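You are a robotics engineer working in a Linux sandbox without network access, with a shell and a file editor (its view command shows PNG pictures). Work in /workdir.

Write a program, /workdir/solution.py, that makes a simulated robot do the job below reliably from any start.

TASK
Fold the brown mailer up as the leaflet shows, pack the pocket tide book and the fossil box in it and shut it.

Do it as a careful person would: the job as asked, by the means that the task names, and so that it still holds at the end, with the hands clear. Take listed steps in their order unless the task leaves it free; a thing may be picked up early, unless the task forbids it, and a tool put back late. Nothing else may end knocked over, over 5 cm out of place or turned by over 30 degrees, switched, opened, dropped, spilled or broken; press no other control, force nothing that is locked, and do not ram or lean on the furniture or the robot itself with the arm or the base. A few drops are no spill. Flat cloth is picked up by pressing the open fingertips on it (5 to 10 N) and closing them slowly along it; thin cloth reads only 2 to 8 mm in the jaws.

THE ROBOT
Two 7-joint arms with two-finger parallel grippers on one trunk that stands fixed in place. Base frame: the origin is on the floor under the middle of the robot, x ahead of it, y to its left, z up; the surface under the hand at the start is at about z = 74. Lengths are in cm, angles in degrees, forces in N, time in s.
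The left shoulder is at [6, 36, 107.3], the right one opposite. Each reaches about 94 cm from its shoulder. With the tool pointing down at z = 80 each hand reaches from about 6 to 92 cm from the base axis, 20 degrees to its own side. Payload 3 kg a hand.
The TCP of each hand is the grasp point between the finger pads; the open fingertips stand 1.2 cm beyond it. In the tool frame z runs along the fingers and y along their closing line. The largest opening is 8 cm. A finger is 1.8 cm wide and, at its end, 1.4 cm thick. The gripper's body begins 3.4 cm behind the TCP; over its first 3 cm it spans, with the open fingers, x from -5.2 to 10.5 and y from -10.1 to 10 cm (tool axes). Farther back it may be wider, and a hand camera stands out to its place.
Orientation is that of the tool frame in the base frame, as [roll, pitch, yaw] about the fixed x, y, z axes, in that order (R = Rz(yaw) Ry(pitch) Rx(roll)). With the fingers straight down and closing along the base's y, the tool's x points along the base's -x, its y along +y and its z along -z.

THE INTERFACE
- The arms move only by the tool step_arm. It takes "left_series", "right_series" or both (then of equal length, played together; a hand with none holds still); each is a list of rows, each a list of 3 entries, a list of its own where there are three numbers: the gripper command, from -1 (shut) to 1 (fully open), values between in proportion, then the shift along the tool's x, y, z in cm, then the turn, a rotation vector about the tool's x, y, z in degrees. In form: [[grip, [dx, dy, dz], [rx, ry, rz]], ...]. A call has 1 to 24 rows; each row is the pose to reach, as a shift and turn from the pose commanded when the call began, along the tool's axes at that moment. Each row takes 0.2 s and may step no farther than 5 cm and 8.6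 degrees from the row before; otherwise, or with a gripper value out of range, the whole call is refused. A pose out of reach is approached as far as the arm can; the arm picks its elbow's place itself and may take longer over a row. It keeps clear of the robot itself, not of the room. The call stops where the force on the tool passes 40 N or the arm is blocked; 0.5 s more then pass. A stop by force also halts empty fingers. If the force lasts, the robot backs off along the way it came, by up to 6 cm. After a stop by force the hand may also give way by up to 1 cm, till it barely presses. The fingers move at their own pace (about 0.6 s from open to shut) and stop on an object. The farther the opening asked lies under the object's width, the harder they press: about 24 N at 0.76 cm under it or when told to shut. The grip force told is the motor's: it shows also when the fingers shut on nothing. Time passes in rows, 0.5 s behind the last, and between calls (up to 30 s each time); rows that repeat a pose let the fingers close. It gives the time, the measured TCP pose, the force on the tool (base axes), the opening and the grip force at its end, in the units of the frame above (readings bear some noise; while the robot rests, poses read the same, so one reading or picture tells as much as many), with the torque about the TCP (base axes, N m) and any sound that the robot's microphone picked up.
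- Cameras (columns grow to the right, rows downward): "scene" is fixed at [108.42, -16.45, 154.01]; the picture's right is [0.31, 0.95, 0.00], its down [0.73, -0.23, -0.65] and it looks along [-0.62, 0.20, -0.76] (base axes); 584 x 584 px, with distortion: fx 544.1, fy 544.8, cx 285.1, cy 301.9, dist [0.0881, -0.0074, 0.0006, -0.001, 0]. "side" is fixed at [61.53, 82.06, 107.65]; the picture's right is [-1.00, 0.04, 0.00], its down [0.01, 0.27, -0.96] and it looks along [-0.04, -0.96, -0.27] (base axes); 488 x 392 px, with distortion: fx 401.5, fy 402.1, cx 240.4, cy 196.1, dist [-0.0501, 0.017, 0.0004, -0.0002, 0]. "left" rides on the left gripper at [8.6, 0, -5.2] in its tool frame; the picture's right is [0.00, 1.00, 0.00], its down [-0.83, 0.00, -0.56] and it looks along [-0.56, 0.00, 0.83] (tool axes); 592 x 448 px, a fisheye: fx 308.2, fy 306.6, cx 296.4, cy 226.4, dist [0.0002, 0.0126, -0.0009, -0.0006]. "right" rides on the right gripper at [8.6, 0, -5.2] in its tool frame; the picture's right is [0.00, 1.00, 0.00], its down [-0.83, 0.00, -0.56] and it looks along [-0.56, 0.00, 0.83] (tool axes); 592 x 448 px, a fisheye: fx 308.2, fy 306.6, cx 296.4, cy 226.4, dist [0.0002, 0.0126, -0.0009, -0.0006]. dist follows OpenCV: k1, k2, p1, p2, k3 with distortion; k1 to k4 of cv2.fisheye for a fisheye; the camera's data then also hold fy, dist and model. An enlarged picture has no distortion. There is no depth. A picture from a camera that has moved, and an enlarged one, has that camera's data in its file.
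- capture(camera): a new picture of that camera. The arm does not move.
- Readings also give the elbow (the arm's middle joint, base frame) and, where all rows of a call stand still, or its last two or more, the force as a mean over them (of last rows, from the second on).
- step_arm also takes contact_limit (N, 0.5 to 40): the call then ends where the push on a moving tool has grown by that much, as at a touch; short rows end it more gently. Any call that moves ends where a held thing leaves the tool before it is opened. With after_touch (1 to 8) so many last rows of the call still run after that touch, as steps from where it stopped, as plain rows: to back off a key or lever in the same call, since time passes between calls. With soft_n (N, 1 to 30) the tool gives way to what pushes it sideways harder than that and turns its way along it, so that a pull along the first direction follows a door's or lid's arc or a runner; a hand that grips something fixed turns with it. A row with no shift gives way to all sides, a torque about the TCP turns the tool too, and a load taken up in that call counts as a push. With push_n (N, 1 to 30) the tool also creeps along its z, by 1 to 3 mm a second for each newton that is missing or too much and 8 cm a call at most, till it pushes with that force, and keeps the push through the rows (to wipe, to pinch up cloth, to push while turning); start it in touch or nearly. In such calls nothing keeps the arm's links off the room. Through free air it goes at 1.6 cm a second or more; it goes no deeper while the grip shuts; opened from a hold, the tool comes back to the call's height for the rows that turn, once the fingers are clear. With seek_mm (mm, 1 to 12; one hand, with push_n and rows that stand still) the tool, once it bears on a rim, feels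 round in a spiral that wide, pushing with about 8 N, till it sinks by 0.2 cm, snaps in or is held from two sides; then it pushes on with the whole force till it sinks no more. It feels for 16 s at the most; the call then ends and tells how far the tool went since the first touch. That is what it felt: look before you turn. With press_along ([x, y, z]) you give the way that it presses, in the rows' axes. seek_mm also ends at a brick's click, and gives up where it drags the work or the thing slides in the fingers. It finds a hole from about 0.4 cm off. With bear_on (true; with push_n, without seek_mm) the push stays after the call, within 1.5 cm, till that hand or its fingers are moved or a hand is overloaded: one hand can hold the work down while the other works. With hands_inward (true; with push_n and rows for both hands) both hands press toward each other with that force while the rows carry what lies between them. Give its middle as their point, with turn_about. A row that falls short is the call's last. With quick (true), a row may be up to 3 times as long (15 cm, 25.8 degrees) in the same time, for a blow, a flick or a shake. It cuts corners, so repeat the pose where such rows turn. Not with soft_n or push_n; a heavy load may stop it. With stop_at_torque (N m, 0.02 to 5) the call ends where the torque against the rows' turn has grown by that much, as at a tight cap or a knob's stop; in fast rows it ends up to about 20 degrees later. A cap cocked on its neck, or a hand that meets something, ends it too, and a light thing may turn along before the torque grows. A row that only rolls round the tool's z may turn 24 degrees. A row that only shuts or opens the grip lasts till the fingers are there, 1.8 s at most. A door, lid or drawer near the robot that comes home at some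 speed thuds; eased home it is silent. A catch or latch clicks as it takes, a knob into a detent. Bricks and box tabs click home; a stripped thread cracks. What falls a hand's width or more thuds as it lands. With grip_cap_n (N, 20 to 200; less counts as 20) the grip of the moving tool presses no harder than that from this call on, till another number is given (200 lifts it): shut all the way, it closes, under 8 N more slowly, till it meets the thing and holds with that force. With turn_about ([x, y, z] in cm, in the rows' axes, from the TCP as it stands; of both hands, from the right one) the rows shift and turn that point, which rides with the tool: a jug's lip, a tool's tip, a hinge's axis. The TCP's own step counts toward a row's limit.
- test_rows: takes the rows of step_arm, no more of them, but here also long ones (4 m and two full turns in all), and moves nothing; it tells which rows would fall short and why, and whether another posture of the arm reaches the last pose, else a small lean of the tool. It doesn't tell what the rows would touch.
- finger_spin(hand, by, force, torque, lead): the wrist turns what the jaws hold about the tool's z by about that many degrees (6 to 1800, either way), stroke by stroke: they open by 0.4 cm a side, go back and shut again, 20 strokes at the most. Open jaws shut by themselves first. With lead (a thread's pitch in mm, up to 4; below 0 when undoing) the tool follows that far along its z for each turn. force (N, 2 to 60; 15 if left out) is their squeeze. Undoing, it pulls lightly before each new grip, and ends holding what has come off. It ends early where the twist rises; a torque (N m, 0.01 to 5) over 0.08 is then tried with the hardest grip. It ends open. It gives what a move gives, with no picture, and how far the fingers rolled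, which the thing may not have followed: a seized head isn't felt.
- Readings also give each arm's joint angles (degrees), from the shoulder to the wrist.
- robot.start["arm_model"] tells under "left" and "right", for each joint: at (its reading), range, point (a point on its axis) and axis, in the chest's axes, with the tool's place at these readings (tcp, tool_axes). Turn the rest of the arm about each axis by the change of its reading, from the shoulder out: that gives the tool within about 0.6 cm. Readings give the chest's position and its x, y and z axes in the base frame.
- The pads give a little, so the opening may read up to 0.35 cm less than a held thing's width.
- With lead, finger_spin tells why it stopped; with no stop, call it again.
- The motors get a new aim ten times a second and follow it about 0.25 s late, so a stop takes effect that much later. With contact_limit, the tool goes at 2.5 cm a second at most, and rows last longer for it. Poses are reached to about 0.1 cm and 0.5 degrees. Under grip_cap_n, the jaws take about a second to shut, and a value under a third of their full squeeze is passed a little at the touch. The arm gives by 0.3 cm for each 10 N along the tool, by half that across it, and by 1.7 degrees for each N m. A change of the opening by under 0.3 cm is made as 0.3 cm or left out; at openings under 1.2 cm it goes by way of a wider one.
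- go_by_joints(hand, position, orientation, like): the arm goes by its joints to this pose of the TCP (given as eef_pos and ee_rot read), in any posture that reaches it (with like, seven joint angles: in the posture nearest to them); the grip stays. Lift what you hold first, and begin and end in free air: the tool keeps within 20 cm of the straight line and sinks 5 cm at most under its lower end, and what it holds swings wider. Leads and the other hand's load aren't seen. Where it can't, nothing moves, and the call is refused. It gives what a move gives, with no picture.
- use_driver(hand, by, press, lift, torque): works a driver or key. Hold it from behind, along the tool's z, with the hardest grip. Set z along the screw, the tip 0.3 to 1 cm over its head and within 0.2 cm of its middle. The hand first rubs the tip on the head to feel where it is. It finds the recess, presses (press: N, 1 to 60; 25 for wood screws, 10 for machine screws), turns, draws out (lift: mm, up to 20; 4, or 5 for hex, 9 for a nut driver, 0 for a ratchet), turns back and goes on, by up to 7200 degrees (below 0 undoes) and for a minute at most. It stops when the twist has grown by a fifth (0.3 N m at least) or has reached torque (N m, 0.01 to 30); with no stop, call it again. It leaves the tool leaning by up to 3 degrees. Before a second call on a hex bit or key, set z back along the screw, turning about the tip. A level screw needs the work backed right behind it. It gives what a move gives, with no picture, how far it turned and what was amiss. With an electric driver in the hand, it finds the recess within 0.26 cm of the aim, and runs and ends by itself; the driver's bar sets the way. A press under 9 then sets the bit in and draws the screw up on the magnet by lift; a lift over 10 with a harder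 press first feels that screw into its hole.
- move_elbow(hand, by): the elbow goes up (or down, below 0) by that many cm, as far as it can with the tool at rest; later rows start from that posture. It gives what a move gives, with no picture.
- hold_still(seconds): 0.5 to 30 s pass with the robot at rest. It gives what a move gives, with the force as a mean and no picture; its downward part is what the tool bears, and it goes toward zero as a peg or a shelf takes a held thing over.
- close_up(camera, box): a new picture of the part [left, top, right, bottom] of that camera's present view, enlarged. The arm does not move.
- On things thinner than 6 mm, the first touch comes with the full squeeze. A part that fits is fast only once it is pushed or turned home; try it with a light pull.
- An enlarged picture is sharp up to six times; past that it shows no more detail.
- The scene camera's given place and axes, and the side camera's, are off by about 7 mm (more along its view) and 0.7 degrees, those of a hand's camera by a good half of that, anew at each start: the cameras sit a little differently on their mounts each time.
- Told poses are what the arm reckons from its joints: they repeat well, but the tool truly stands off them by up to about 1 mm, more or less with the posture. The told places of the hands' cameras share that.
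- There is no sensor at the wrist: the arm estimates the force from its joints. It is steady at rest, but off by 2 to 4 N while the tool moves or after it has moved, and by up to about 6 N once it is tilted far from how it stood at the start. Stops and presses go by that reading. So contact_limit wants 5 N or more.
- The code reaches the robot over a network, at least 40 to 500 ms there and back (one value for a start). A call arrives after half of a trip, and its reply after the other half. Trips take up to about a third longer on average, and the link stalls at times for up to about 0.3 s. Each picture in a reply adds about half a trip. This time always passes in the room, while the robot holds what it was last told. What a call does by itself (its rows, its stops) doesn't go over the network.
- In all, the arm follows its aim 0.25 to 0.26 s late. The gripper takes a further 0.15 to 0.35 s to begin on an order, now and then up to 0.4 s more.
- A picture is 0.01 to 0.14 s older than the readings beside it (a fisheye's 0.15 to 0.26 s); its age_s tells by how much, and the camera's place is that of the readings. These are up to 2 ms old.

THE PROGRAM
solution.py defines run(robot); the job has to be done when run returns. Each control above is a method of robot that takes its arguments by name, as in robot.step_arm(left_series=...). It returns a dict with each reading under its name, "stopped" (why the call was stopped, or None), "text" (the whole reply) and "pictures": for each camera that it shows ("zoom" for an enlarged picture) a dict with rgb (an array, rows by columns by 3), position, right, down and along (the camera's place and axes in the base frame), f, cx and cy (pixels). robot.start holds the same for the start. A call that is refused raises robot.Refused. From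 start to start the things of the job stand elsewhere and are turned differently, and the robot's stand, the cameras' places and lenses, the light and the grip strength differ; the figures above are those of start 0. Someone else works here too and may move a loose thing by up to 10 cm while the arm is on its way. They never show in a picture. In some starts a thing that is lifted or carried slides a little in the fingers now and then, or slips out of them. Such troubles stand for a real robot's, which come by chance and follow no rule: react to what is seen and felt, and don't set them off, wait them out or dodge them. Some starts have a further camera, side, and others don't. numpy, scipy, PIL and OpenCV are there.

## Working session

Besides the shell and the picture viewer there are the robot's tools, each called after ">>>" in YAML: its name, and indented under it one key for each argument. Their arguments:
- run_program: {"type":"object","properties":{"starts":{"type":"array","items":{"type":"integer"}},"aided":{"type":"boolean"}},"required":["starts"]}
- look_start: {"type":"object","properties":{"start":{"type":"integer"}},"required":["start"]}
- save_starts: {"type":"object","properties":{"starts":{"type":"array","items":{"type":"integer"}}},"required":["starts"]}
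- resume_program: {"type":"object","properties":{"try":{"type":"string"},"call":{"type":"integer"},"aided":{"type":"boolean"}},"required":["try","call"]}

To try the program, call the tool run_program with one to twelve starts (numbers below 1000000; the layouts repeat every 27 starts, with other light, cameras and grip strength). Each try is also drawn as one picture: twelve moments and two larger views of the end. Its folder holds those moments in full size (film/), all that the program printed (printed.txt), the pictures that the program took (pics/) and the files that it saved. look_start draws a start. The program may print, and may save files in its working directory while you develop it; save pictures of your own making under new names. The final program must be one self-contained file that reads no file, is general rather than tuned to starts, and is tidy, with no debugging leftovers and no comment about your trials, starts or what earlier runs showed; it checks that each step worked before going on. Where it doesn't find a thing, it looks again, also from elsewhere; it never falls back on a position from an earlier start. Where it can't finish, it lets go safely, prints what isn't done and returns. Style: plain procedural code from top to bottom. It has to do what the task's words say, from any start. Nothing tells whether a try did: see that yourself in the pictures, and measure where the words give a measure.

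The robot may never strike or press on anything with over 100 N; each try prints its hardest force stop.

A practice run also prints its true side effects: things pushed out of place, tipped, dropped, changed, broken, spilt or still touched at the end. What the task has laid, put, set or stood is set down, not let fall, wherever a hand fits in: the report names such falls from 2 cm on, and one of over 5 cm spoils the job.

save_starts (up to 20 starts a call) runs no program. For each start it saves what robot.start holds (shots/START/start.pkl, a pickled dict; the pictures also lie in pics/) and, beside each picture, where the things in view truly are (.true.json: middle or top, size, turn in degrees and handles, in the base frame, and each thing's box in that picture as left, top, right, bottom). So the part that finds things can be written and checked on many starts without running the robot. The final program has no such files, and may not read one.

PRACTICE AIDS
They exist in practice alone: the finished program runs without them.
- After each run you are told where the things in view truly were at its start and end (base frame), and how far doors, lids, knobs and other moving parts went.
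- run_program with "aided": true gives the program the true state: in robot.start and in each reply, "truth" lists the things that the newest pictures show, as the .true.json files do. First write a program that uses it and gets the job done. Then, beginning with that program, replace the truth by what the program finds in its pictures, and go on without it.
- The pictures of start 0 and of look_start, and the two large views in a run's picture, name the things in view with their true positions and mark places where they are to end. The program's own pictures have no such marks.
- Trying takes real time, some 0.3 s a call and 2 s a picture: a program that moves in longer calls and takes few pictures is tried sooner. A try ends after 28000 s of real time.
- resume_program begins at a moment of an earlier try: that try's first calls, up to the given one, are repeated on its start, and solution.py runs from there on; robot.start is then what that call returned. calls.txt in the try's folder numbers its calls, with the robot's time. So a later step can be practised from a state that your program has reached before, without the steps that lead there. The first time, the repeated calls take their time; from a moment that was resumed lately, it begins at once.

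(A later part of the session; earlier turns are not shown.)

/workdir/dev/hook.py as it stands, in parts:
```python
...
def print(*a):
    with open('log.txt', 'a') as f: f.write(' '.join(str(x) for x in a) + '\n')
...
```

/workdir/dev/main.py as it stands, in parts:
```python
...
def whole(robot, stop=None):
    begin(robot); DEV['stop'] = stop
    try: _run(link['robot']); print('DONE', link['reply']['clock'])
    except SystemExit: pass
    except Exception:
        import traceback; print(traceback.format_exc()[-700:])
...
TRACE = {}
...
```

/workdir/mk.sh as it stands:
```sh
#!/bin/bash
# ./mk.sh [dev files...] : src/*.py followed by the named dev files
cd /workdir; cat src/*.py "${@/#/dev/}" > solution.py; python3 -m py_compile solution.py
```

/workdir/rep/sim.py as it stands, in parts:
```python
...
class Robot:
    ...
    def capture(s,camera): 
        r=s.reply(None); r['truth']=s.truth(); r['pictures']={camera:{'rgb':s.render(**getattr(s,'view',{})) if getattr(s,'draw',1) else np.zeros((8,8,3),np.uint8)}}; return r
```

View /workdir/runs/078_start15/film.png

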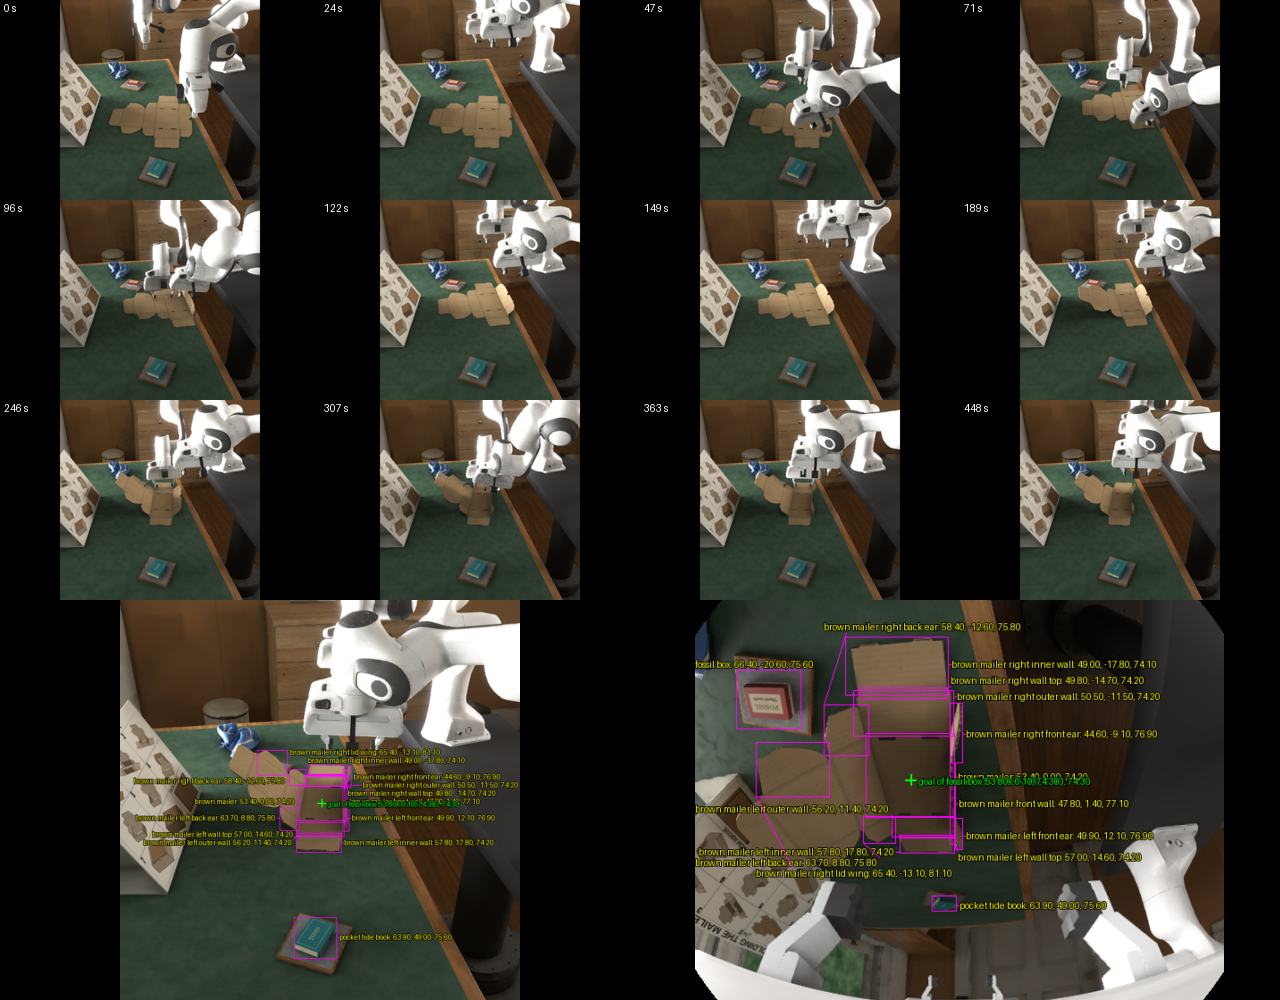

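```bash
cd /workdir && ls runs/078_start15/pics | tr '\n' ' ' | cut -c1-2500; echo; ls runs/078_start15/film; cat dev/hook.py; cat dev/main.py; cat dev/load.py
```

```text
000_left.json 000_left.png 000_right.json 000_right.png 000_scene.json 000_scene.png 000_side.json 000_side.png 005_left.json 005_left.png 006_right.json 006_right.png 010_left.json 010_left.png 011_right.json 011_right.png 015_left.json 015_left.png 016_right.json 016_right.png 027_left.json 027_left.png 028_right.json 028_right.png 044_left.json 044_left.png 045_right.json 045_right.png 047_left.json 047_left.png 048_right.json 048_right.png 058_left.json 058_left.png 059_right.json 059_right.png 061_left.json 061_left.png 062_right.json 062_right.png 066_left.json 066_left.png 078_left.json 078_left.png 079_right.json 079_right.png 088_left.json 088_left.png 089_right.json 089_right.png 091_left.json 091_left.png 092_right.json 092_right.png 096_left.json 096_left.png 097_right.json 097_right.png 101_left.json 101_left.png 102_right.json 102_right.png 105_left.json 105_left.png 106_right.json 106_right.png 110_left.json 110_left.png 111_right.json 111_right.png 113_left.json 113_left.png 114_right.json 114_right.png 121_left.json 121_left.png 140_left.json 140_left.png 141_right.json 141_right.png 144_left.json 144_left.png 158_left.json 158_left.png 159_right.json 159_right.png 162_left.json 162_left.png 166_left.json 166_left.png 178_left.json 178_left.png 179_right.json 179_right.png 183_left.json 183_left.png 184_right.json 184_right.png 187_left.json 187_left.png 188_right.json 188_right.png 191_left.json 191_left.png 192_right.json 192_right.png 196_left.json 196_left.png 199_left.json 199_left.png 212_left.json 212_left.png 227_left.json 227_left.png 228_right.json 228_right.png 232_left.json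 232_left.png 233_right.json 233_right.png 236_left.json 236_left.png 237_right.json 237_right.png 240_left.json 240_left.png 241_right.json 241_right.png 244_left.json 244_left.png 248_left.json 248_left.png 259_left.json 259_left.png 260_right.json 260_right.png 263_left.json 263_left.png 264_right.json 264_right.png 267_left.json 267_left.png 268_right.json 268_right.png 271_left.json 271_left.png 272_right.json 272_right.png 275_left.json 275_left.png 279_left.json 279_left.png 293_left.json 293_left.png 294_right.json 294_right.png 297_left.json 297_left.png 298_right.json 298_right.png 301_left.json 301_left.png 302_right.json 302_right.png 305_left.json 305_left.png 306_right.json 306_right.png 

00_0s.png
01_24s.png
02_47s.png
03_71s.png
04_96s.png
05_122s.png
06_149s.png
07_189s.png
08_246s.png
09_307s.png
10_363s.png
11_448s.png


# ================================================================== development hooks
import pickle, time
np.set_printoptions(precision=2, suppress=True, linewidth=200)
DEV = {'truth': {}, 'n': 0}
def print(*a):
    with open('log.txt', 'a') as f: f.write(' '.join(str(x) for x in a) + '\n')
def short(n):
    n = n.replace('brown mailer ', '').replace(' wall', '').replace('lid wing', 'wing').replace(' flap', '')
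    return 'floor' if n == 'brown mailer' else n
class Spy:
    def __init__(s, robot): s.r = robot; s.start = robot.start; s.Refused = robot.Refused; s.calls = 0
    def __getattr__(s, k):
        def call(**kw):
            r = getattr(s.r, k)(**kw); s.calls += 1
            if k == 'capture':
                for t in r.get('truth') or []: DEV['truth'][t['name']] = dict(t, clock=link['reply']['clock'])
            if k == 'go_by_joints':
                h = kw['hand']; print(f'  gbj c{s.calls} {h[0]} dt{r["clock"]-link["reply"]["clock"]:.1f}', np.round(link['reply'][h + '_elbow']), np.round(r[h + '_elbow']), np.round(r[h + '_joint angles']), np.round(np.subtract(r[h + '_eef_pos'], kw['position']), 2))
            if k == 'step_arm':
                if 'left_joint angles' in r:
                    with open('joints.txt', 'a') as f: f.write(repr([s.calls] + [list(map(float, r[h + w])) for h in HANDS for w in ('_eef_pos', '_ee_rot', '_joint angles', '_wrist_force')]) + '\n')
                extra = [l for l in r['text'].split('\n') if not l.startswith(('left_', 'right_', 'clock', 'chest', 'left joints', 'right joints', 'stops so far'))]
                if extra: print(f'  !! c{s.calls}', ' '.join(extra)[:260])
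            return r
        return call
def rep(tag, hands='lr'):
    r = link['reply']; M = turn(Z, work['yaw'])
    print(f'{tag} t={r["clock"]:.0f} c{link["robot"].calls}', *[f'| {h[0]} lag{(real(h)[0]-now(h)[0]).round(2)} F{(np.array(r[h+"_wrist_force"])@M).round(0)} g{r[h+"_finger_gap"]}' for h in HANDS if h[0] in hands])
def true_state(since=None):
    st = {}
    for n, t in DEV['truth'].items():
        if since is not None and t['clock'] < since: continue
        if 'now' in t: st[short(n)] = t['now']
        if n == 'brown mailer':
            c = np.array(t['centre']) - turn(Z, t['yaw']) @ V * 5.65 * (1 - cos(t['tilt']))
            st.update(x=c[0], y=c[1], yaw=t['yaw'], floor=t['tilt'])
    return st
def keep(tag, views, **more):
    with open(f'v{DEV["n"]:03d}_{tag}.pkl', 'wb') as f:
        pickle.dump(dict(pics=[(v['hand'], {**v['picture'], 'rgb': cv2.imencode('.png', np.asarray(v['picture']['rgb']))[1]}) for v in views], box=dict(box), work=dict(work), truth=dict(DEV['truth']), **more), f)
    DEV['n'] += 1
def begin(robot):
    link['robot'] = Spy(robot); link['reply'] = robot.start
    if 'left_eef_pos' not in robot.start: wait(0.5)
    aim.update({h: reading(h) for h in HANDS})
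def snapshot():
    r = link['reply']
    with open('state.pkl', 'ab') as f:
        pickle.dump(dict(clock=r['clock'], pos={h: r[h + '_eef_pos'] for h in HANDS}, calls=link['robot'].calls, G={k: globals()[k] for k in ('box', 'work', 'aim', 'duty', 'desk', 'goods') if k in globals()}), f)
def mark(tag):
    snapshot(); print(f'MARK {tag} call {link["robot"].calls} t={link["reply"]["clock"]:.0f}')
def resume(robot, run, call):
    import glob
    begin(robot)
    with open(glob.glob(f'/workdir/runs/{run}*/state.pkl')[0], 'rb') as g:
        while 1:
            x = pickle.load(g)
            if x['calls'] == call: break
    for k, v in x['G'].items(): globals()[k].update(v)
    link['robot'].calls += call
    print('resumed', x['clock'], link['reply']['clock'], [np.round(np.array(x['pos'][h]) - link['reply'][h + '_eef_pos'], 2) for h in HANDS])
def truth_now(cam='scene'):
    link['robot'].capture(camera=cam); return true_state()
FIX = False
def abbr(k): return {'floor':'fl','front':'f','back':'b'}.get(k) or ''.join({'left':'L','right':'R','front':'f','back':'b','outer':'o','inner':'i','ear':'E','wing':'W','top':'t'}.get(w, w) for w in k.split())
_photograph, _look, _achieve, _take_stock, _take_aim, _run = photograph, look, achieve, take_stock, take_aim, run
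def photograph(*hands):
    DEV['views'] = _photograph(*hands); DEV['t'] = link['reply']['clock']; DEV.setdefault('all', []).extend(DEV['views']); return DEV['views']
def compare(tag, loose=()):
    T = true_state(DEV['t']); E = {k: (box[k] - T[k] + 180) % 360 - 180 for k in T if k in box}
    names = [n for g in loose for n in (g if isinstance(g, tuple) else (g,))]
    s = f"  [{DEV['n']-1} t{DEV['t']:.0f} {tag}] " + (f"({T['x']:.1f},{T['y']:.1f},{T['yaw']:.0f}) e({E['x']:.2f},{E['y']:.2f},{E['yaw']:.1f}) " if 'x' in T else '')
    s += ' '.join(f"{abbr(k)}={T[k]:.0f}({E[k]:+.0f})" for k in PANELS if k in E and (k in names or abs(E[k]) > 3.5))
    bad = [k for k in E if abs(E[k]) > (0.7 if k in 'xy' else 7)]
    print(s + f" q{agreement(DEV['views'], box)[1]:.2f}" + (' BAD' if bad else ''))
    if FIX and bad: box.update({k: T[k] for k in bad}); follow_mailer()
def look(*loose, **kw):
    before = dict(box); n = len(DEV.setdefault('all', [])); t0 = link['reply']['clock']
    try: return _look(*loose, **kw)
    finally: DEV.update(views=DEV['all'][n:], t=t0); keep('look', DEV['views'], before=before, loose=loose, since=t0); compare(''.join(v['hand'][0] for v in DEV['views']), loose); del DEV['all'][n:]
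def take_stock():
    _take_stock(); keep('cal', DEV['all']); compare('cal'); print('  mount', np.round([box[k] for h in HANDS for k in MOUNT[h]], 2), 'goal', best_place(True), best_place(False), {k: np.round(v[:2]) for k, v in goods.items()})
_recalibrate = recalibrate
def recalibrate():
    _recalibrate(); print('  mount2', np.round([box[k] for h in HANDS for k in MOUNT[h]], 2))
def take_aim(name):
    n = len(DEV.setdefault('all', [])); _take_aim(name); keep('goods', DEV['all'][n:], name=name); t = DEV['truth'].get('pocket tide book' if name == 'tide book' else name)
    if t: print('  aim', name, np.round(goods[name], 1), 'err', np.round(np.subtract(goods[name][:2], t['centre'][:2]), 2), round((goods[name][2] - t['yaw'] + 90) % 180 - 90, 1))
def achieve(what, done, loose, act, *args, tries=3):
    def logged(*a):
        snapshot(); print(f'> {what} c{link["robot"].calls} t={link["reply"]["clock"]:.0f}'); act(*a)
    if what == DEV.get('stop'): snapshot(); print(f'STOP before {what} c{link["robot"].calls}'); raise SystemExit
    if DEV.get('from') not in (None, what): return
    DEV['from'] = None
    _achieve(what, done, loose, logged, *args, tries=tries)
_attempt = attempt
def attempt(*a):
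    if not DEV.get('from'): _attempt(*a)
def whole(robot, stop=None):
    begin(robot); DEV['stop'] = stop
    try: _run(link['robot']); print('DONE', link['reply']['clock'])
    except SystemExit: pass
    except Exception:
        import traceback; print(traceback.format_exc()[-700:])
def run(robot): whole(robot)
def cont(robot, run, call, first, stop=None):
    resume(robot, run, call); DEV.update({'from': first, 'stop': stop})
    try: raise_walls(); fold_ears(); lock_sides(); pack_goods(); shut_mailer(); print('DONE', link['reply']['clock'])
    except Setback as e:
        print('NOT DONE', e)
    except SystemExit: pass
    except Exception:
        import traceback; print(traceback.format_exc()[-700:])
_play = play
TRACE = {}
def play(paths, *a, **kw):
    try: return _play(paths, *a, **kw)
    finally:
        import sys
        f = sys._getframe(1); f = f.f_back if f.f_code.co_name == 'go' else f; name = f.f_code.co_name
        if name in TRACE:
            T = truth_now('scene'); T = true_state(link['reply']['clock']); M = turn(Z, work['yaw'])
            print(f'    ~ c{link["robot"].calls - 1} M', np.round((np.array([T.get('x', 0) - work['x'], T.get('y', 0) - work['y'], 0]) @ M)[:2], 2) if 'x' in T else '', ' '.join(f'{abbr(k)}={T[k]:.0f}' for k in TRACE[name] if k in T), *[f'| {h[0]} F{(np.array(link["reply"][h+"_wrist_force"])@M).round(0)}' for h in HANDS if duty[h] != 'looking'])
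TRACE.update()
import sys,pickle,glob,types,time,numpy as np,cv2
np.set_printoptions(precision=2,suppress=True,linewidth=200)
S=types.ModuleType('S'); exec(compile(''.join(open(f).read() for f in sorted(glob.glob('/workdir/src/*.py'))),'src','exec'),S.__dict__)
def short(n):
    n = n.replace('brown mailer ', '').replace(' wall', '').replace('lid wing', 'wing').replace(' flap', '')
    return 'floor' if n == 'brown mailer' else n
def load(f):
    d=pickle.load(open(f,'rb'))
    d['views']=[S.prepare(h,{**p,'rgb':cv2.imdecode(p['rgb'],1)}) for h,p in d['pics']]
    st={}
    for n,t in d['truth'].items():
        if 'since' in d and t['clock']<d['since']: continue
        if 'now' in t: st[short(n)]=t['now']
        if n=='brown mailer':
            c=np.array(t['centre'])-S.turn(S.Z,t['yaw'])@S.V*5.65*(1-S.cos(t['tilt'])); st.update(x=c[0],y=c[1],yaw=t['yaw'],floor=t['tilt'])
    d['T']=st; return d
def project(view,state,pts):
    eye,axes=S.camera(view,state); P=view['picture']; x,y,z=axes@(pts.reshape(-1,3)-eye).T
    r=np.hypot(x,y)+1e-9; a=np.arctan2(r,z); s=a*np.polyval([*P['dist'][::-1],1],a**2)/r
    return np.stack([P['cx']+P['f']*s*x,P['cy']+P['fy']*s*y],1)
def draw(view,states,k=2,cols=((255,0,255),(0,255,255),(255,255,0))):
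    im=cv2.resize(np.ascontiguousarray(view['picture']['rgb'][...,::-1]),None,fx=k,fy=k,interpolation=cv2.INTER_CUBIC)
    for st,c in zip(states,cols):
        for p in project(view,st,S.visible_edges(view,st)[1]): cv2.circle(im,tuple(int(round(v)) for v in (p+.5)*k-.5),1 if k<2 else 2,c,-1)
    return im
```

```bash
cd /workdir && python3 - <<'E'
import cv2,numpy as np
names=['113_left','121_left','140_left','144_left','158_left','162_left','166_left','178_left','196_left']
ims=[]
for n in names:
    im=cv2.imread(f'runs/078_start15/pics/{n}.png'); im=cv2.resize(im,None,fx=.75,fy=.75); cv2.putText(im,n,(5,20),0,.7,(0,255,255),2); ims.append(im)
cv2.imwrite('tmp/a.png',np.vstack([np.hstack(ims[i:i+3]) for i in (0,3,6)]))
E
sed -n '1,95p' runs/078_start15/calls.txt | awk '{printf "%s:%s:%s ", $1,$2,substr($4,1,4)}'
```

```text
1:1.3:step 2:4.1:step 3:5.2:hold 4:5.3:capt 5:5.5:capt 6:10.5:step 7:11.6:hold 8:11.7:capt 9:11.9:capt 10:14.6:step 11:15.7:hold 12:15.8:capt 13:16.0:capt 14:17.8:step 15:19.8:step 16:24.2:go_b 17:25.4:step 18:26.8:step 19:31.9:go_b 20:33.1:step 21:34.3:hold 22:34.4:capt 23:34.5:capt 24:39.8:step 25:41.8:step 26:42.8:go_b 27:44.0:step 28:46.9:step 29:50.1:step 30:54.4:step 31:58.5:step 32:60.1:step 33:62.2:step 34:63.3:hold 35:63.4:capt 36:63.6:capt 37:64.8:hold 38:64.9:capt 39:65.1:capt 40:67.5:step 41:70.7:step 42:72.9:step 43:74.3:step 44:76.2:step 45:77.3:hold 46:77.4:capt 47:77.6:capt 48:78.8:hold 49:78.9:capt 50:79.1:capt 51:82.3:step 52:83.4:hold 53:83.5:capt 54:87.7:step 55:91.5:step 56:95.9:step 57:100.1:step 58:101.9:step 59:103.1:step 60:105.4:step 61:106.5:hold 62:106.6:capt 63:106.8:capt 64:109.4:step 65:112.6:step 66:115.4:step 67:116.8:step 68:118.7:step 69:119.8:hold 70:119.9:capt 71:120.1:capt 72:121.3:hold 73:121.4:capt 74:121.6:capt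 75:125.6:step 76:126.7:hold 77:126.8:capt 78:127.0:capt 79:131.5:step 80:132.6:hold 81:132.7:capt 82:132.8:capt 83:135.8:step 84:136.9:hold 85:137.0:capt 86:137.2:capt 87:139.1:step 88:140.2:hold 89:140.3:capt 90:140.5:capt 91:141.9:hold 92:142.0:capt 93:142.2:capt 94:143.7:step 95:148.8:go_b 
```

View /workdir/tmp/a.png

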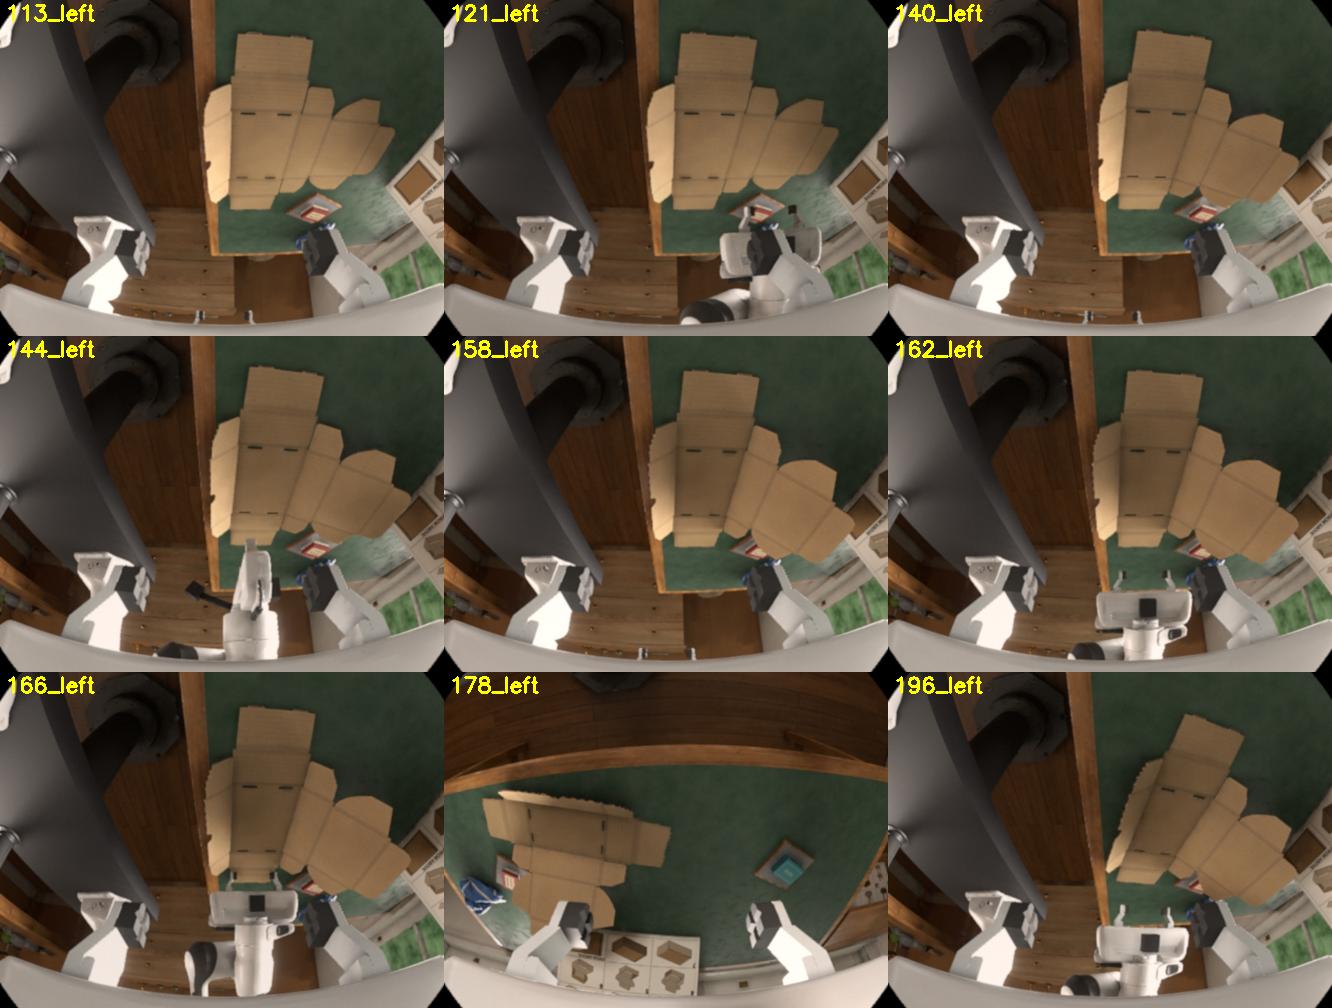

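```bash
cd /workdir && cat > dev/x.py <<'E'
TRACE.update(overbend_front=['front','back'], reach=['front','back'])
def run(robot): whole(robot, 'set the back wall upright')
E
./mk.sh hook.py main.py x.py
```

```text
(no output)
```

>>> run_program:
  starts: [15]
  aided: true

```text
start 15: the program ran to its end; ended at 269 s after 156 calls; force stops 0; side effects: none; picture: runs/079_start15/film.png
truly, at the start (base frame, cm): brown mailer middle [53.3, 15.9, 74.1], turned -103.0 degrees; pocket tide book middle [63.9, 49.0, 75.6], turned -126.0 degrees; brown mailer inside top [53.7, 15.9, 74.3], turned -103.0 degrees; fossil box middle [66.4, -20.6, 75.6], turned -26.0 degrees; loan board middle [63.9, 49.0, 74.4], turned 150.0 degrees; brown mailer left inner wall middle [57.3, 33.8, 74.1], turned to 0.0 degrees (shut 90.0, open 0.0); loan board middle [66.4, -20.6, 74.4], turned -123.0 degrees; brown mailer left wall top middle [56.6, 30.7, 74.1], turned to 0.0 degrees (shut 90.0, open 0.0); brown mailer right back ear middle [59.2, 3.4, 74.1], turned to 0.0 degrees (shut 90.0, open 0.0); brown mailer left front ear middle [47.5, 28.5, 74.1], turned to -0.0 degrees (shut 90.0, open 0.0); brown mailer right inner wall middle [49.3, -1.9, 74.1], turned to 0.0 degrees (shut 90.0, open 0.0); brown mailer right lid wing middle [67.9, 2.6, 74.1], turned to 0.0 degrees (shut 90.0, open 0.0); brown mailer left outer wall middle [55.9, 27.5, 74.1], turned to -0.0 degrees (shut 90.0, open 0.0); brown mailer right wall top middle [50.0, 1.2, 74.1], turned to 0.0 degrees (shut 90.0, open 0.0); brown mailer right outer wall middle [50.7, 4.4, 74.1], turned to -0.0 degrees (shut 90.0, open 0.0); brown mailer left back ear middle [64.0, 24.8, 74.1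], turned to 0.0 degrees (shut 90.0, open 0.0)
truly, at the end (base frame, cm): brown mailer middle [50.4, 1.2, 74.2], turned -93.0 degrees; pocket tide book middle [63.9, 49.0, 75.6], turned -126.0 degrees; brown mailer inside top [50.8, 1.2, 74.3], turned -93.0 degrees; fossil box middle [66.4, -20.6, 75.6], turned -26.0 degrees; brown mailer left front ear middle [44.6, 12.4, 77.0], turned to -13.2 degrees (shut 90.0, open 0.0); brown mailer right front ear middle [43.6, -9.4, 77.0], turned to -13.2 degrees (shut 90.0, open 0.0); brown mailer right inner wall middle [49.5, -17.1, 74.2], turned to 0.3 degrees (shut 90.0, open 0.0); brown mailer left inner wall middle [51.2, 19.5, 74.2], turned to 0.0 degrees (shut 90.0, open 0.0); brown mailer right wall top middle [49.7, -13.9, 74.2], turned to -0.3 degrees (shut 90.0, open 0.0); brown mailer left wall top middle [51.0, 16.3, 74.2], turned to 0.0 degrees (shut 90.0, open 0.0); brown mailer right outer wall middle [49.8, -10.6, 74.2], turned to 0.0 degrees (shut 90.0, open 0.0); brown mailer left outer wall middle [50.9, 13.0, 74.2], turned to 0.0 degrees (shut 90.0, open 0.0); brown mailer right back ear middle [57.7, -10.2, 75.9], turned to 0.1 degrees (shut 90.0, open 0.0); brown mailer left back ear middle [58.7, 11.8, 75.9], turned to 0.0 degrees (shut 90.0, open 0.0); brown mailer front wall middle [44.6, 1.4, 77.1], turned to 88.4 degrees (shut 90.0, open 0.0); brown mailer right lid wing middle [64.6, -9.3, 81.2], turned to 0.1 degrees (shut 90.0, open 0.0)
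truly, parts that move: brown mailer left inner wall turns from 90 (shut) to 0 (open) degrees: 0 at the start, 0 to 0.1 on the way, 0 at the end; brown mailer left wall top turns from 90 (shut) to 0 (open) degrees: 0 at the start, -0.1 to 0 on the way, 0 at the end; brown mailer right back ear turns from 90 (shut) to 0 (open) degrees: 0 at the start, 0 to 0.1 on the way, 0.1 at the end; brown mailer left front ear turns from 90 (shut) to 0 (open) degrees: -0 at the start, -27.8 to -0 on the way, -13.2 at the end; brown mailer right inner wall turns from 90 (shut) to 0 (open) degrees: 0 at the start, 0 to 0.4 on the way, 0.3 at the end; brown mailer right lid wing turns from 90 (shut) to 0 (open) degrees: 0 at the start, 0 to 0.2 on the way, 0.1 at the end; brown mailer left outer wall turns from 90 (shut) to 0 (open) degrees: -0 at the start, -0 to 0.3 on the way, 0 at the end; brown mailer right wall top turns from 90 (shut) to 0 (open) degrees: 0 at the start, -0.4 to 0.2 on the way, -0.3 at the end
```

```bash
cd /workdir && cut -c1-220 runs/079_start15/log.txt; cat dev/j2.py; grep -E "^\[(13[0-9]|14[0-9])," runs/079_start15/joints.txt | cut -c1-260
```

```text
  gbj c16 l dt4.4 [  2.  36. 140.] [ 15.  59. 128.] [-86.  56. 120. 132. -37.  74. -38.] [ 0.   -0.    0.05]
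  gbj c19 r dt4.5 [  3. -40. 140.] [ 15. -59. 128.] [-85.  56. 119. 132. -37.  74. -38.] [-0.   -0.01 -0.03]
  gbj c26 r dt0.9 [ 20. -50. 133.] [ 18. -48. 135.] [-70.  36. 121. 130. -29.  59. -13.] [ 0.   -0.    0.04]
  [0 t32 cal] (53.3,15.9,-103) e(0.08,-0.05,0.4)  q0.87
  mount [ 0.    0.04 -0.04  0.1   0.4   0.08  0.07  0.12  0.2  -0.07  0.27 -0.27] goal [ 45.   2. -90.] [ 50.   1. -90.] {'tide book': array([63., 47.]), 'fossil box': array([ 65., -19.])}
> slide the blank over the desk's edge c27 t=40
  [1 t59 lr] (46.5,4.1,-90) e(-0.10,-0.01,0.4)  q0.99
> slide the blank over the desk's edge c39 t=61
  [2 t74 lr] (45.3,2.3,-90) e(0.02,0.02,0.3) f=0(+4) q0.99
> raise the front wall c50 t=75
  [3 t79 l] (45.3,2.3,-90) e(0.02,-0.04,0.1) f=0(+4) q0.99
  [4 t102 lr] (45.5,2.4,-90) e(-0.04,0.01,-0.2) f=46(-1) q0.99
> slide the blank back c63 t=103
  [5 t116 lr] (49.4,1.0,-90) e(-0.07,0.01,-0.1)  q1.00
  mount2 [-0.07 -0.02 -0.27  0.24  0.31 -0.01 -0.06 -0.08  0.26  0.09  0.12 -0.12]
  [6 t136 lr] (49.4,1.0,-90) e(-0.03,0.00,-0.0)  q1.00
> start the back crease c93 t=138
  gbj c95 l dt5.3 [ 14.  63. 123.] [ -3.  39. 138.] [ 18. -32.  -0. 143.  16.  66. -78.] [ 0.02 -0.04 -0.02]
  [7 t149 l] (49.4,1.0,-90) e(-0.02,-0.09,-0.2)  q0.99
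  gbj c111 l dt4.7 [ -4.  37. 138.] [ 12.  62. 126.] [-92.  62. 126. 140. -37.  76. -34.] [ 0.02  0.04 -0.05]
  [8 t185 lr] (50.0,1.2,-92) e(0.04,0.03,0.2) f=46(-0) q1.00
> raise the back wall c115 t=186
  [9 t190 l] (50.0,1.2,-92) e(0.07,-0.03,0.1) lid=0(-4) q0.97
    ~ c120 M [-0.03 -0.07] f=46 b=21 | l F[-1.  1. -1.] | r F[ 4. -6. 27.]
  gbj c128 r dt4.2 [ -5. -29. 137.] [ 11. -59. 130.] [-94.  55. 128. 141. -32.  70. -34.] [-0.01  0.03 -0.02]
  [10 t221 lr] (50.0,1.2,-92) e(0.05,0.01,0.1)  q0.93
> set the front wall upright c132 t=222
  [11 t224 l] (50.0,1.2,-92) e(0.05,-0.03,0.0) b=38(+4) lid=1(-4) q0.95
  [12 t230 l] (50.0,1.2,-92) e(0.06,-0.03,0.1) lid=1(-4) q0.92
    ~ c139 M [-0.03 -0.06] f=47 b=38 | l F[ 1. -0. -1.] | r F[ 2. -4. 31.]
    ~ c141 M [-0.05  0.44] f=140 b=38 | l F[-0. -9.  5.] | r F[ 1.  0. 27.]
    ~ c147 M [-0.05  0.44] f=88 b=38 | l F[ 2.  1. -0.] | r F[ 1. -0. 27.]
    ~ c149 M [-0.05  0.44] f=88 b=38 | l F[ 0.  1. -1.] | r F[ 1.  0. 27.]
  [13 t262 l] (50.5,1.2,-93) e(0.05,-0.05,-0.1) f=88(-1) lid=1(-4) q0.82
STOP before set the back wall upright c153
import sys; sys.path.insert(0,'dev')
from load import *
run,a,b,h=sys.argv[1],int(sys.argv[2]),int(sys.argv[3]),sys.argv[4]
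st=[]
with open(f'runs/{run}/state.pkl','rb') as g:
    try:
        while 1: st.append(pickle.load(g))
    except EOFError: pass
W=[x for x in st if x['calls']<=a][-1]['G']['work']; S.work.update(W)
for l in open(f'runs/{run}/joints.txt'):
    r=eval(l)
    if a<=r[0]<=b:
        o=''
        for k in h:
            i=1 if k=='l' else 5; p=S.to_work((np.array(r[i]),np.eye(3),0))[0]
            o+=f' | {k} {p.round(2)} {np.round(r[i+2]).astype(int)} F{(np.array(r[i+3])@S.turn(S.Z,W["yaw"])).round().astype(int)}'
        print(r[0],o.replace('  ',' '))
[133, [43.69, 20.69, 101.2], [179.8, 15.2, 88.1], [-92.2, 58.4, 111.0, 149.5, -46.9, 60.2, -37.6], [1.6, 0.9, -1.0], [49.47, -14.93, 84.79], [179.8, 23.9, -91.8], [-57.9, 47.2, 67.5, 142.1, -53.4, 23.6, -37.0], [0.7, -0.9, 1.1]]
[136, [43.66, 20.67, 101.22], [179.8, 15.2, 88.1], [-92.1, 58.4, 110.9, 149.5, -46.9, 60.2, -37.6], [1.8, 1.0, -1.1], [49.51, -15.09, 75.76], [-180.0, 23.9, -91.9], [-42.1, 51.8, 47.6, 136.2, -63.9, 13.0, -31.9], [-3.9, -2.0, 30.7]]
[139, [43.02, -1.55, 79.1], [164.8, 5.0, 87.5], [-9.3, 40.8, 49.3, 130.3, -87.0, 31.7, 17.1], [-0.3, -0.8, -0.7], [49.52, -15.08, 75.76], [-180.0, 23.9, -91.9], [-42.1, 51.8, 47.6, 136.2, -63.8, 13.0, -31.9], [-4.1, -1.9, 30.7]]
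[141, [50.4, -2.18, 78.66], [-179.7, 5.0, 87.9], [-14.6, 54.2, 54.3, 115.4, -61.4, 42.5, -15.3], [-8.8, 0.4, 5.2], [49.68, -15.05, 75.75], [-180.0, 24.1, -92.9], [-41.6, 51.5, 47.0, 136.0, -64.0, 12.2, -30.6], [0.0, -1.1, 26.7]]
[143, [50.68, -2.14, 78.37], [-179.5, 5.0, 88.0], [-14.4, 54.6, 53.9, 114.8, -61.3, 42.5, -15.7], [-9.1, 0.6, 7.8], [49.69, -15.05, 75.75], [-180.0, 24.1, -92.9], [-41.5, 51.5, 47.0, 136.0, -64.0, 12.2, -30.6], [0.4, -0.9, 26.4]]
[144, [50.8, -1.98, 78.22], [-179.6, 5.0, 88.0], [-14.5, 54.7, 53.7, 114.8, -61.4, 42.4, -15.9], [-9.4, 0.9, 8.9], [49.69, -15.05, 75.75], [-179.9, 24.1, -92.9], [-41.5, 51.5, 47.0, 136.0, -64.0, 12.2, -30.6], [0.6, -0.9, 26.2]]
[145, [50.84, -1.97, 78.17], [-179.6, 5.0, 88.0], [-14.5, 54.7, 53.6, 114.7, -61.5, 42.3, -15.8], [-8.9, 0.9, 7.1], [49.69, -15.05, 75.75], [-180.0, 24.1, -92.9], [-41.5, 51.5, 47.0, 136.0, -64.0, 12.2, -30.6], [0.5, -1.1, 26.4]]
[147, [45.37, -1.65, 79.97], [169.4, 5.3, 87.4], [-12.7, 43.2, 51.7, 127.3, -76.7, 33.0, 4.7], [1.3, -1.9, -0.3], [49.69, -15.05, 75.75], [-180.0, 24.1, -92.8], [-41.6, 51.5, 47.1, 136.0, -64.0, 12.2, -30.7], [-0.1, -0.9, 27.3]]
[149, [44.39, -1.63, 86.02], [169.5, 5.3, 87.5], [-20.6, 36.1, 62.0, 131.7, -66.8, 35.3, -1.0], [0.7, -0.4, -0.7], [49.69, -15.05, 75.75], [-179.9, 24.1, -92.8], [-41.6, 51.5, 47.1, 136.0, -64.0, 12.2, -30.7], [0.2, -1.2, 26.6]]
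```

```bash
cd /workdir && cat > solution.py <<'E'
import numpy as np
def run(robot):
    s = robot.start
    print(s['text'][:1500])
    for c in ('scene', 'side', 'left', 'right'):
        r = robot.capture(camera=c)
    print([(t['name'].replace('brown mailer ', ''), t.get('now'), t['centre'] if t['name'] == 'brown mailer' else '') for t in r['truth']])
E
```

```text
(no output)
```

>>> resume_program:
  try: "078_start15"
  call: 138
  aided: true

```text
start 15: the program ran to its end; ended at 239 s after 4 calls; force stops 0; side effects: mailer right inner is still touched; picture: runs/080_start15/film.png
truly, at the start (base frame, cm): brown mailer middle [53.3, 15.9, 74.1], turned -103.0 degrees; pocket tide book middle [63.9, 49.0, 75.6], turned -126.0 degrees; brown mailer inside top [53.7, 15.9, 74.3], turned -103.0 degrees; fossil box middle [66.4, -20.6, 75.6], turned -26.0 degrees; loan board middle [63.9, 49.0, 74.4], turned 150.0 degrees; brown mailer left inner wall middle [57.3, 33.8, 74.1], turned to 0.0 degrees (shut 90.0, open 0.0); loan board middle [66.4, -20.6, 74.4], turned -123.0 degrees; brown mailer left wall top middle [56.6, 30.7, 74.1], turned to 0.0 degrees (shut 90.0, open 0.0); brown mailer right back ear middle [59.2, 3.4, 74.1], turned to 0.0 degrees (shut 90.0, open 0.0); brown mailer left front ear middle [47.5, 28.5, 74.1], turned to -0.0 degrees (shut 90.0, open 0.0); brown mailer right inner wall middle [49.3, -1.9, 74.1], turned to 0.0 degrees (shut 90.0, open 0.0); brown mailer right lid wing middle [67.9, 2.6, 74.1], turned to 0.0 degrees (shut 90.0, open 0.0); brown mailer left outer wall middle [55.9, 27.5, 74.1], turned to -0.0 degrees (shut 90.0, open 0.0); brown mailer right wall top middle [50.0, 1.2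, 74.1], turned to 0.0 degrees (shut 90.0, open 0.0); brown mailer right outer wall middle [50.7, 4.4, 74.1], turned to -0.0 degrees (shut 90.0, open 0.0); brown mailer left back ear middle [64.0, 24.8, 74.1], turned to 0.0 degrees (shut 90.0, open 0.0)
truly, at the end (base frame, cm): brown mailer middle [49.4, 1.5, 74.2], turned -92.0 degrees; pocket tide book middle [63.9, 49.0, 75.6], turned -126.0 degrees; brown mailer inside top [49.8, 1.4, 74.3], turned -92.0 degrees; fossil box middle [66.4, -20.6, 75.6], turned -26.0 degrees; brown mailer right wall top middle [49.0, -13.6, 74.1], turned to -0.3 degrees (shut 90.0, open 0.0); brown mailer right inner wall middle [48.9, -16.9, 74.1], turned to 0.4 degrees (shut 90.0, open 0.0); brown mailer front wall middle [41.7, 1.7, 76.2], turned to 44.2 degrees (shut 90.0, open 0.0); brown mailer right outer wall middle [49.1, -10.3, 74.2], turned to -0.0 degrees (shut 90.0, open 0.0); brown mailer right front ear middle [41.4, -9.3, 76.1], turned to 0.0 degrees (shut 90.0, open 0.0); brown mailer right back ear middle [56.9, -9.8, 75.9], turned to 0.1 degrees (shut 90.0, open 0.0); brown mailer left front ear middle [42.1, 12.7, 76.1], turned to 0.0 degrees (shut 90.0, open 0.0); brown mailer back wall middle [57.4, 1.2, 76.0], turned to 38.7 degrees (shut 90.0, open 0.0); brown mailer left outer wall middle [49.8, 13.2, 74.2], turned to 0.2 degrees (shut 90.0, open 0.0); brown mailer right lid wing middle [63.7, -8.8, 81.4], turned to 0.1 degrees (shut 90.0, open 0.0); loan board middle [66.4, -20.6, 74.4], turned -123.0 degrees; brown mailer left wall top middle [49.9, 16.5, 74.2], turned to -0.0 degrees (shut 90.0, open 0.0)
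truly, parts that move: brown mailer left inner wall turns from 90 (shut) to 0 (open) degrees: 0 at the start, 0 to 0 on the way, 0 at the end; brown mailer left wall top turns from 90 (shut) to 0 (open) degrees: 0 at the start, 0 to 0 on the way, -0 at the end; brown mailer right back ear turns from 90 (shut) to 0 (open) degrees: 0 at the start, 0 to 0.1 on the way, 0.1 at the end; brown mailer left front ear turns from 90 (shut) to 0 (open) degrees: -0 at the start, -0 to -0 on the way, 0 at the end; brown mailer right inner wall turns from 90 (shut) to 0 (open) degrees: 0 at the start, 0 to 0.4 on the way, 0.4 at the end; brown mailer right lid wing turns from 90 (shut) to 0 (open) degrees: 0 at the start, 0 to 0.1 on the way, 0.1 at the end; brown mailer left outer wall turns from 90 (shut) to 0 (open) degrees: -0 at the start, -0 to 0.2 on the way, 0.2 at the end; brown mailer right wall top turns from 90 (shut) to 0 (open) degrees: 0 at the start, -0.3 to 0.2 on the way, -0.3 at the end
clock: 237.9
left_eef_pos: [42.28, -1.1, 78.68]
left_ee_rot: [165.2, 4.7, 87.8]
left_wrist_force: [0.3, -0.2, -0.2]
left_moment: [0.06, 0.31, -0.02]
left_finger_gap: 5.98
left_grasp_force: 0.1
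left_joint angles: [-9.2, 40.5, 49.0, 131.3, -87.4, 31.5, 18.2]
left_elbow: [31.3, 33.81, 127.8]
right_eef_pos: [49.02, -14.93, 75.76]
right_ee_rot: [-179.9, 23.8, -91.9]
right_wrist_force: [-2.5, -3.5, 29.6]
right_moment: [-0.1, 0.3, 0.07]
right_finger_gap: 7.96
right_grasp_force: 0.1
right_joint angles: [-43.7, 53.2, 48.8, 136.3, -68.3, 14.4, -28.4]
right_elbow: [30.91, -51.2, 121.9]
left joints allow a turn about the tool's z of: [220.0, -100.0]
chest position: [-0.05, 0.03, 107.29]
chest axes: [[1.0, 0.0, 0.0006], [0.0, 1.0, -0.0001], [-0.0006, 0.0001, 1.0]]
[('brown mailer', None, [49.4, 1.5, 74.2]), ('pocket tide book', None, ''), ('inside', None, ''), ('fossil box', None, ''), ('right wall top', -0.3, ''), ('right inner wall', 0.4, ''), ('front wall', 44.2, ''), ('right outer wall', -0.0, ''), ('right front ear', 0.0, ''), ('right back ear', 0.1, ''), ('left front ear', 0.0, ''), ('back wall', 38.7, ''), ('left outer wall', 0.2, ''), ('right lid wing', 0.1, ''), ('loan board', None, ''), ('left wall top', -0.0, '')]
```

>>> resume_program:
  try: "078_start15"
  call: 139
  aided: true

```text
start 15: the program ran to its end; ended at 241 s after 4 calls; force stops 1, the hardest at 76 N; side effects: mailer front is still touched; mailer right roll is still touched; mailer right inner is still touched; picture: runs/081_start15/film.png
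truly, at the start (base frame, cm): brown mailer middle [53.3, 15.9, 74.1], turned -103.0 degrees; pocket tide book middle [63.9, 49.0, 75.6], turned -126.0 degrees; brown mailer inside top [53.7, 15.9, 74.3], turned -103.0 degrees; fossil box middle [66.4, -20.6, 75.6], turned -26.0 degrees; loan board middle [63.9, 49.0, 74.4], turned 150.0 degrees; brown mailer left inner wall middle [57.3, 33.8, 74.1], turned to 0.0 degrees (shut 90.0, open 0.0); loan board middle [66.4, -20.6, 74.4], turned -123.0 degrees; brown mailer left wall top middle [56.6, 30.7, 74.1], turned to 0.0 degrees (shut 90.0, open 0.0); brown mailer right back ear middle [59.2, 3.4, 74.1], turned to 0.0 degrees (shut 90.0, open 0.0); brown mailer left front ear middle [47.5, 28.5, 74.1], turned to -0.0 degrees (shut 90.0, open 0.0); brown mailer right inner wall middle [49.3, -1.9, 74.1], turned to 0.0 degrees (shut 90.0, open 0.0); brown mailer right lid wing middle [67.9, 2.6, 74.1], turned to 0.0 degrees (shut 90.0, open 0.0); brown mailer left outer wall middle [55.9, 27.5, 74.1], turned to -0.0 degrees (shut 90.0, open 0.0); brown mailer right wall top middle [50.0, 1.2, 74.1], turned to 0.0 degrees (shut 90.0, open 0.0); brown mailer right outer wall middle [50.7, 4.4, 74.1], turned to -0.0 degrees (shut 90.0, open 0.0); brown mailer left back ear middle [64.0, 24.8, 74.1], turned to 0.0 degrees (shut 90.0, open 0.0)
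truly, at the end (base frame, cm): brown mailer middle [52.9, 0.1, 74.2], turned -103.0 degrees; pocket tide book middle [63.9, 49.0, 75.6], turned -126.0 degrees; brown mailer inside top [53.3, 0.0, 74.3], turned -103.0 degrees; fossil box middle [66.4, -20.6, 75.6], turned -26.0 degrees; brown mailer right wall top middle [49.5, -14.5, 74.2], turned to 0.0 degrees (shut 90.0, open 0.0); brown mailer right inner wall middle [48.7, -17.7, 74.1], turned to 0.0 degrees (shut 90.0, open 0.0); brown mailer right outer wall middle [50.2, -11.3, 74.2], turned to -0.1 degrees (shut 90.0, open 0.0); brown mailer front wall middle [45.7, 1.9, 76.4], turned to 51.5 degrees (shut 90.0, open 0.0); brown mailer right front ear middle [43.2, -8.8, 76.4], turned to 0.0 degrees (shut 90.0, open 0.0); brown mailer right back ear middle [58.1, -12.4, 75.9], turned to 0.1 degrees (shut 90.0, open 0.0); brown mailer left front ear middle [48.2, 12.5, 76.4], turned to 0.0 degrees (shut 90.0, open 0.0); brown mailer back wall middle [60.7, -1.7, 75.9], turned to 37.2 degrees (shut 90.0, open 0.0); brown mailer right lid wing middle [65.0, -12.9, 81.1], turned to 0.1 degrees (shut 90.0, open 0.0); brown mailer left outer wall middle [55.6, 11.6, 74.2], turned to 0.1 degrees (shut 90.0, open 0.0); loan board middle [66.4, -20.6, 74.4], turned -123.0 degrees; brown mailer left wall top middle [56.4, 14.8, 74.2], turned to -0.0 degrees (shut 90.0, open 0.0)
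truly, parts that move: brown mailer left inner wall turns from 90 (shut) to 0 (open) degrees: 0 at the start, 0 to 0 on the way, 0 at the end; brown mailer left wall top turns from 90 (shut) to 0 (open) degrees: 0 at the start, 0 to 0 on the way, -0 at the end; brown mailer right back ear turns from 90 (shut) to 0 (open) degrees: 0 at the start, 0 to 0.1 on the way, 0.1 at the end; brown mailer left front ear turns from 90 (shut) to 0 (open) degrees: -0 at the start, -0 to -0 on the way, 0 at the end; brown mailer right inner wall turns from 90 (shut) to 0 (open) degrees: 0 at the start, 0 to 0.4 on the way, 0 at the end; brown mailer right lid wing turns from 90 (shut) to 0 (open) degrees: 0 at the start, 0 to 0.1 on the way, 0.1 at the end; brown mailer left outer wall turns from 90 (shut) to 0 (open) degrees: -0 at the start, -0 to 0.2 on the way, 0.1 at the end; brown mailer right wall top turns from 90 (shut) to 0 (open) degrees: 0 at the start, -0.3 to 0 on the way, 0 at the end
clock: 240.6
left_eef_pos: [45.1, -1.29, 79.62]
left_ee_rot: [171.5, 4.7, 87.8]
left_wrist_force: [0.9, -0.8, -1.8]
left_moment: [0.24, 0.26, -0.02]
left_finger_gap: 4.95
left_grasp_force: 0.4
left_joint angles: [-13.3, 43.7, 52.0, 127.5, -73.9, 33.7, 2.4]
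left_elbow: [32.3, 35.51, 126.6]
right_eef_pos: [49.04, -14.88, 75.81]
right_ee_rot: [180.0, 23.8, -92.0]
right_wrist_force: [0.1, -0.1, 2.0]
right_moment: [0.19, -0.22, -0.11]
right_finger_gap: 7.96
right_grasp_force: 0.1
right_joint angles: [-43.6, 53.0, 48.8, 136.4, -68.2, 14.4, -28.2]
right_elbow: [30.91, -51.2, 122.0]
left joints allow a turn about the tool's z of: [210.0, -210.0]
chest position: [0.01, 0.02, 107.29]
chest axes: [[1.0, 0.0, -0.0001], [0.0, 1.0, 0.0], [0.0001, 0.0, 1.0]]
stops so far: 1, the hardest at 76 N
stopped in row 11 (left hand): the force on the tool passed its limit at 76 N (the readings are from after the stop); the commanded pose is now the measured one
[('brown mailer', None, [52.9, 0.1, 74.2]), ('pocket tide book', None, ''), ('inside', None, ''), ('fossil box', None, ''), ('right wall top', 0.0, ''), ('right inner wall', 0.0, ''), ('right outer wall', -0.1, ''), ('front wall', 51.5, ''), ('right front ear', 0.0, ''), ('right back ear', 0.1, ''), ('left front ear', 0.0, ''), ('back wall', 37.2, ''), ('right lid wing', 0.1, ''), ('left outer wall', 0.1, ''), ('loan board', None, ''), ('left wall top', -0.0, '')]
```

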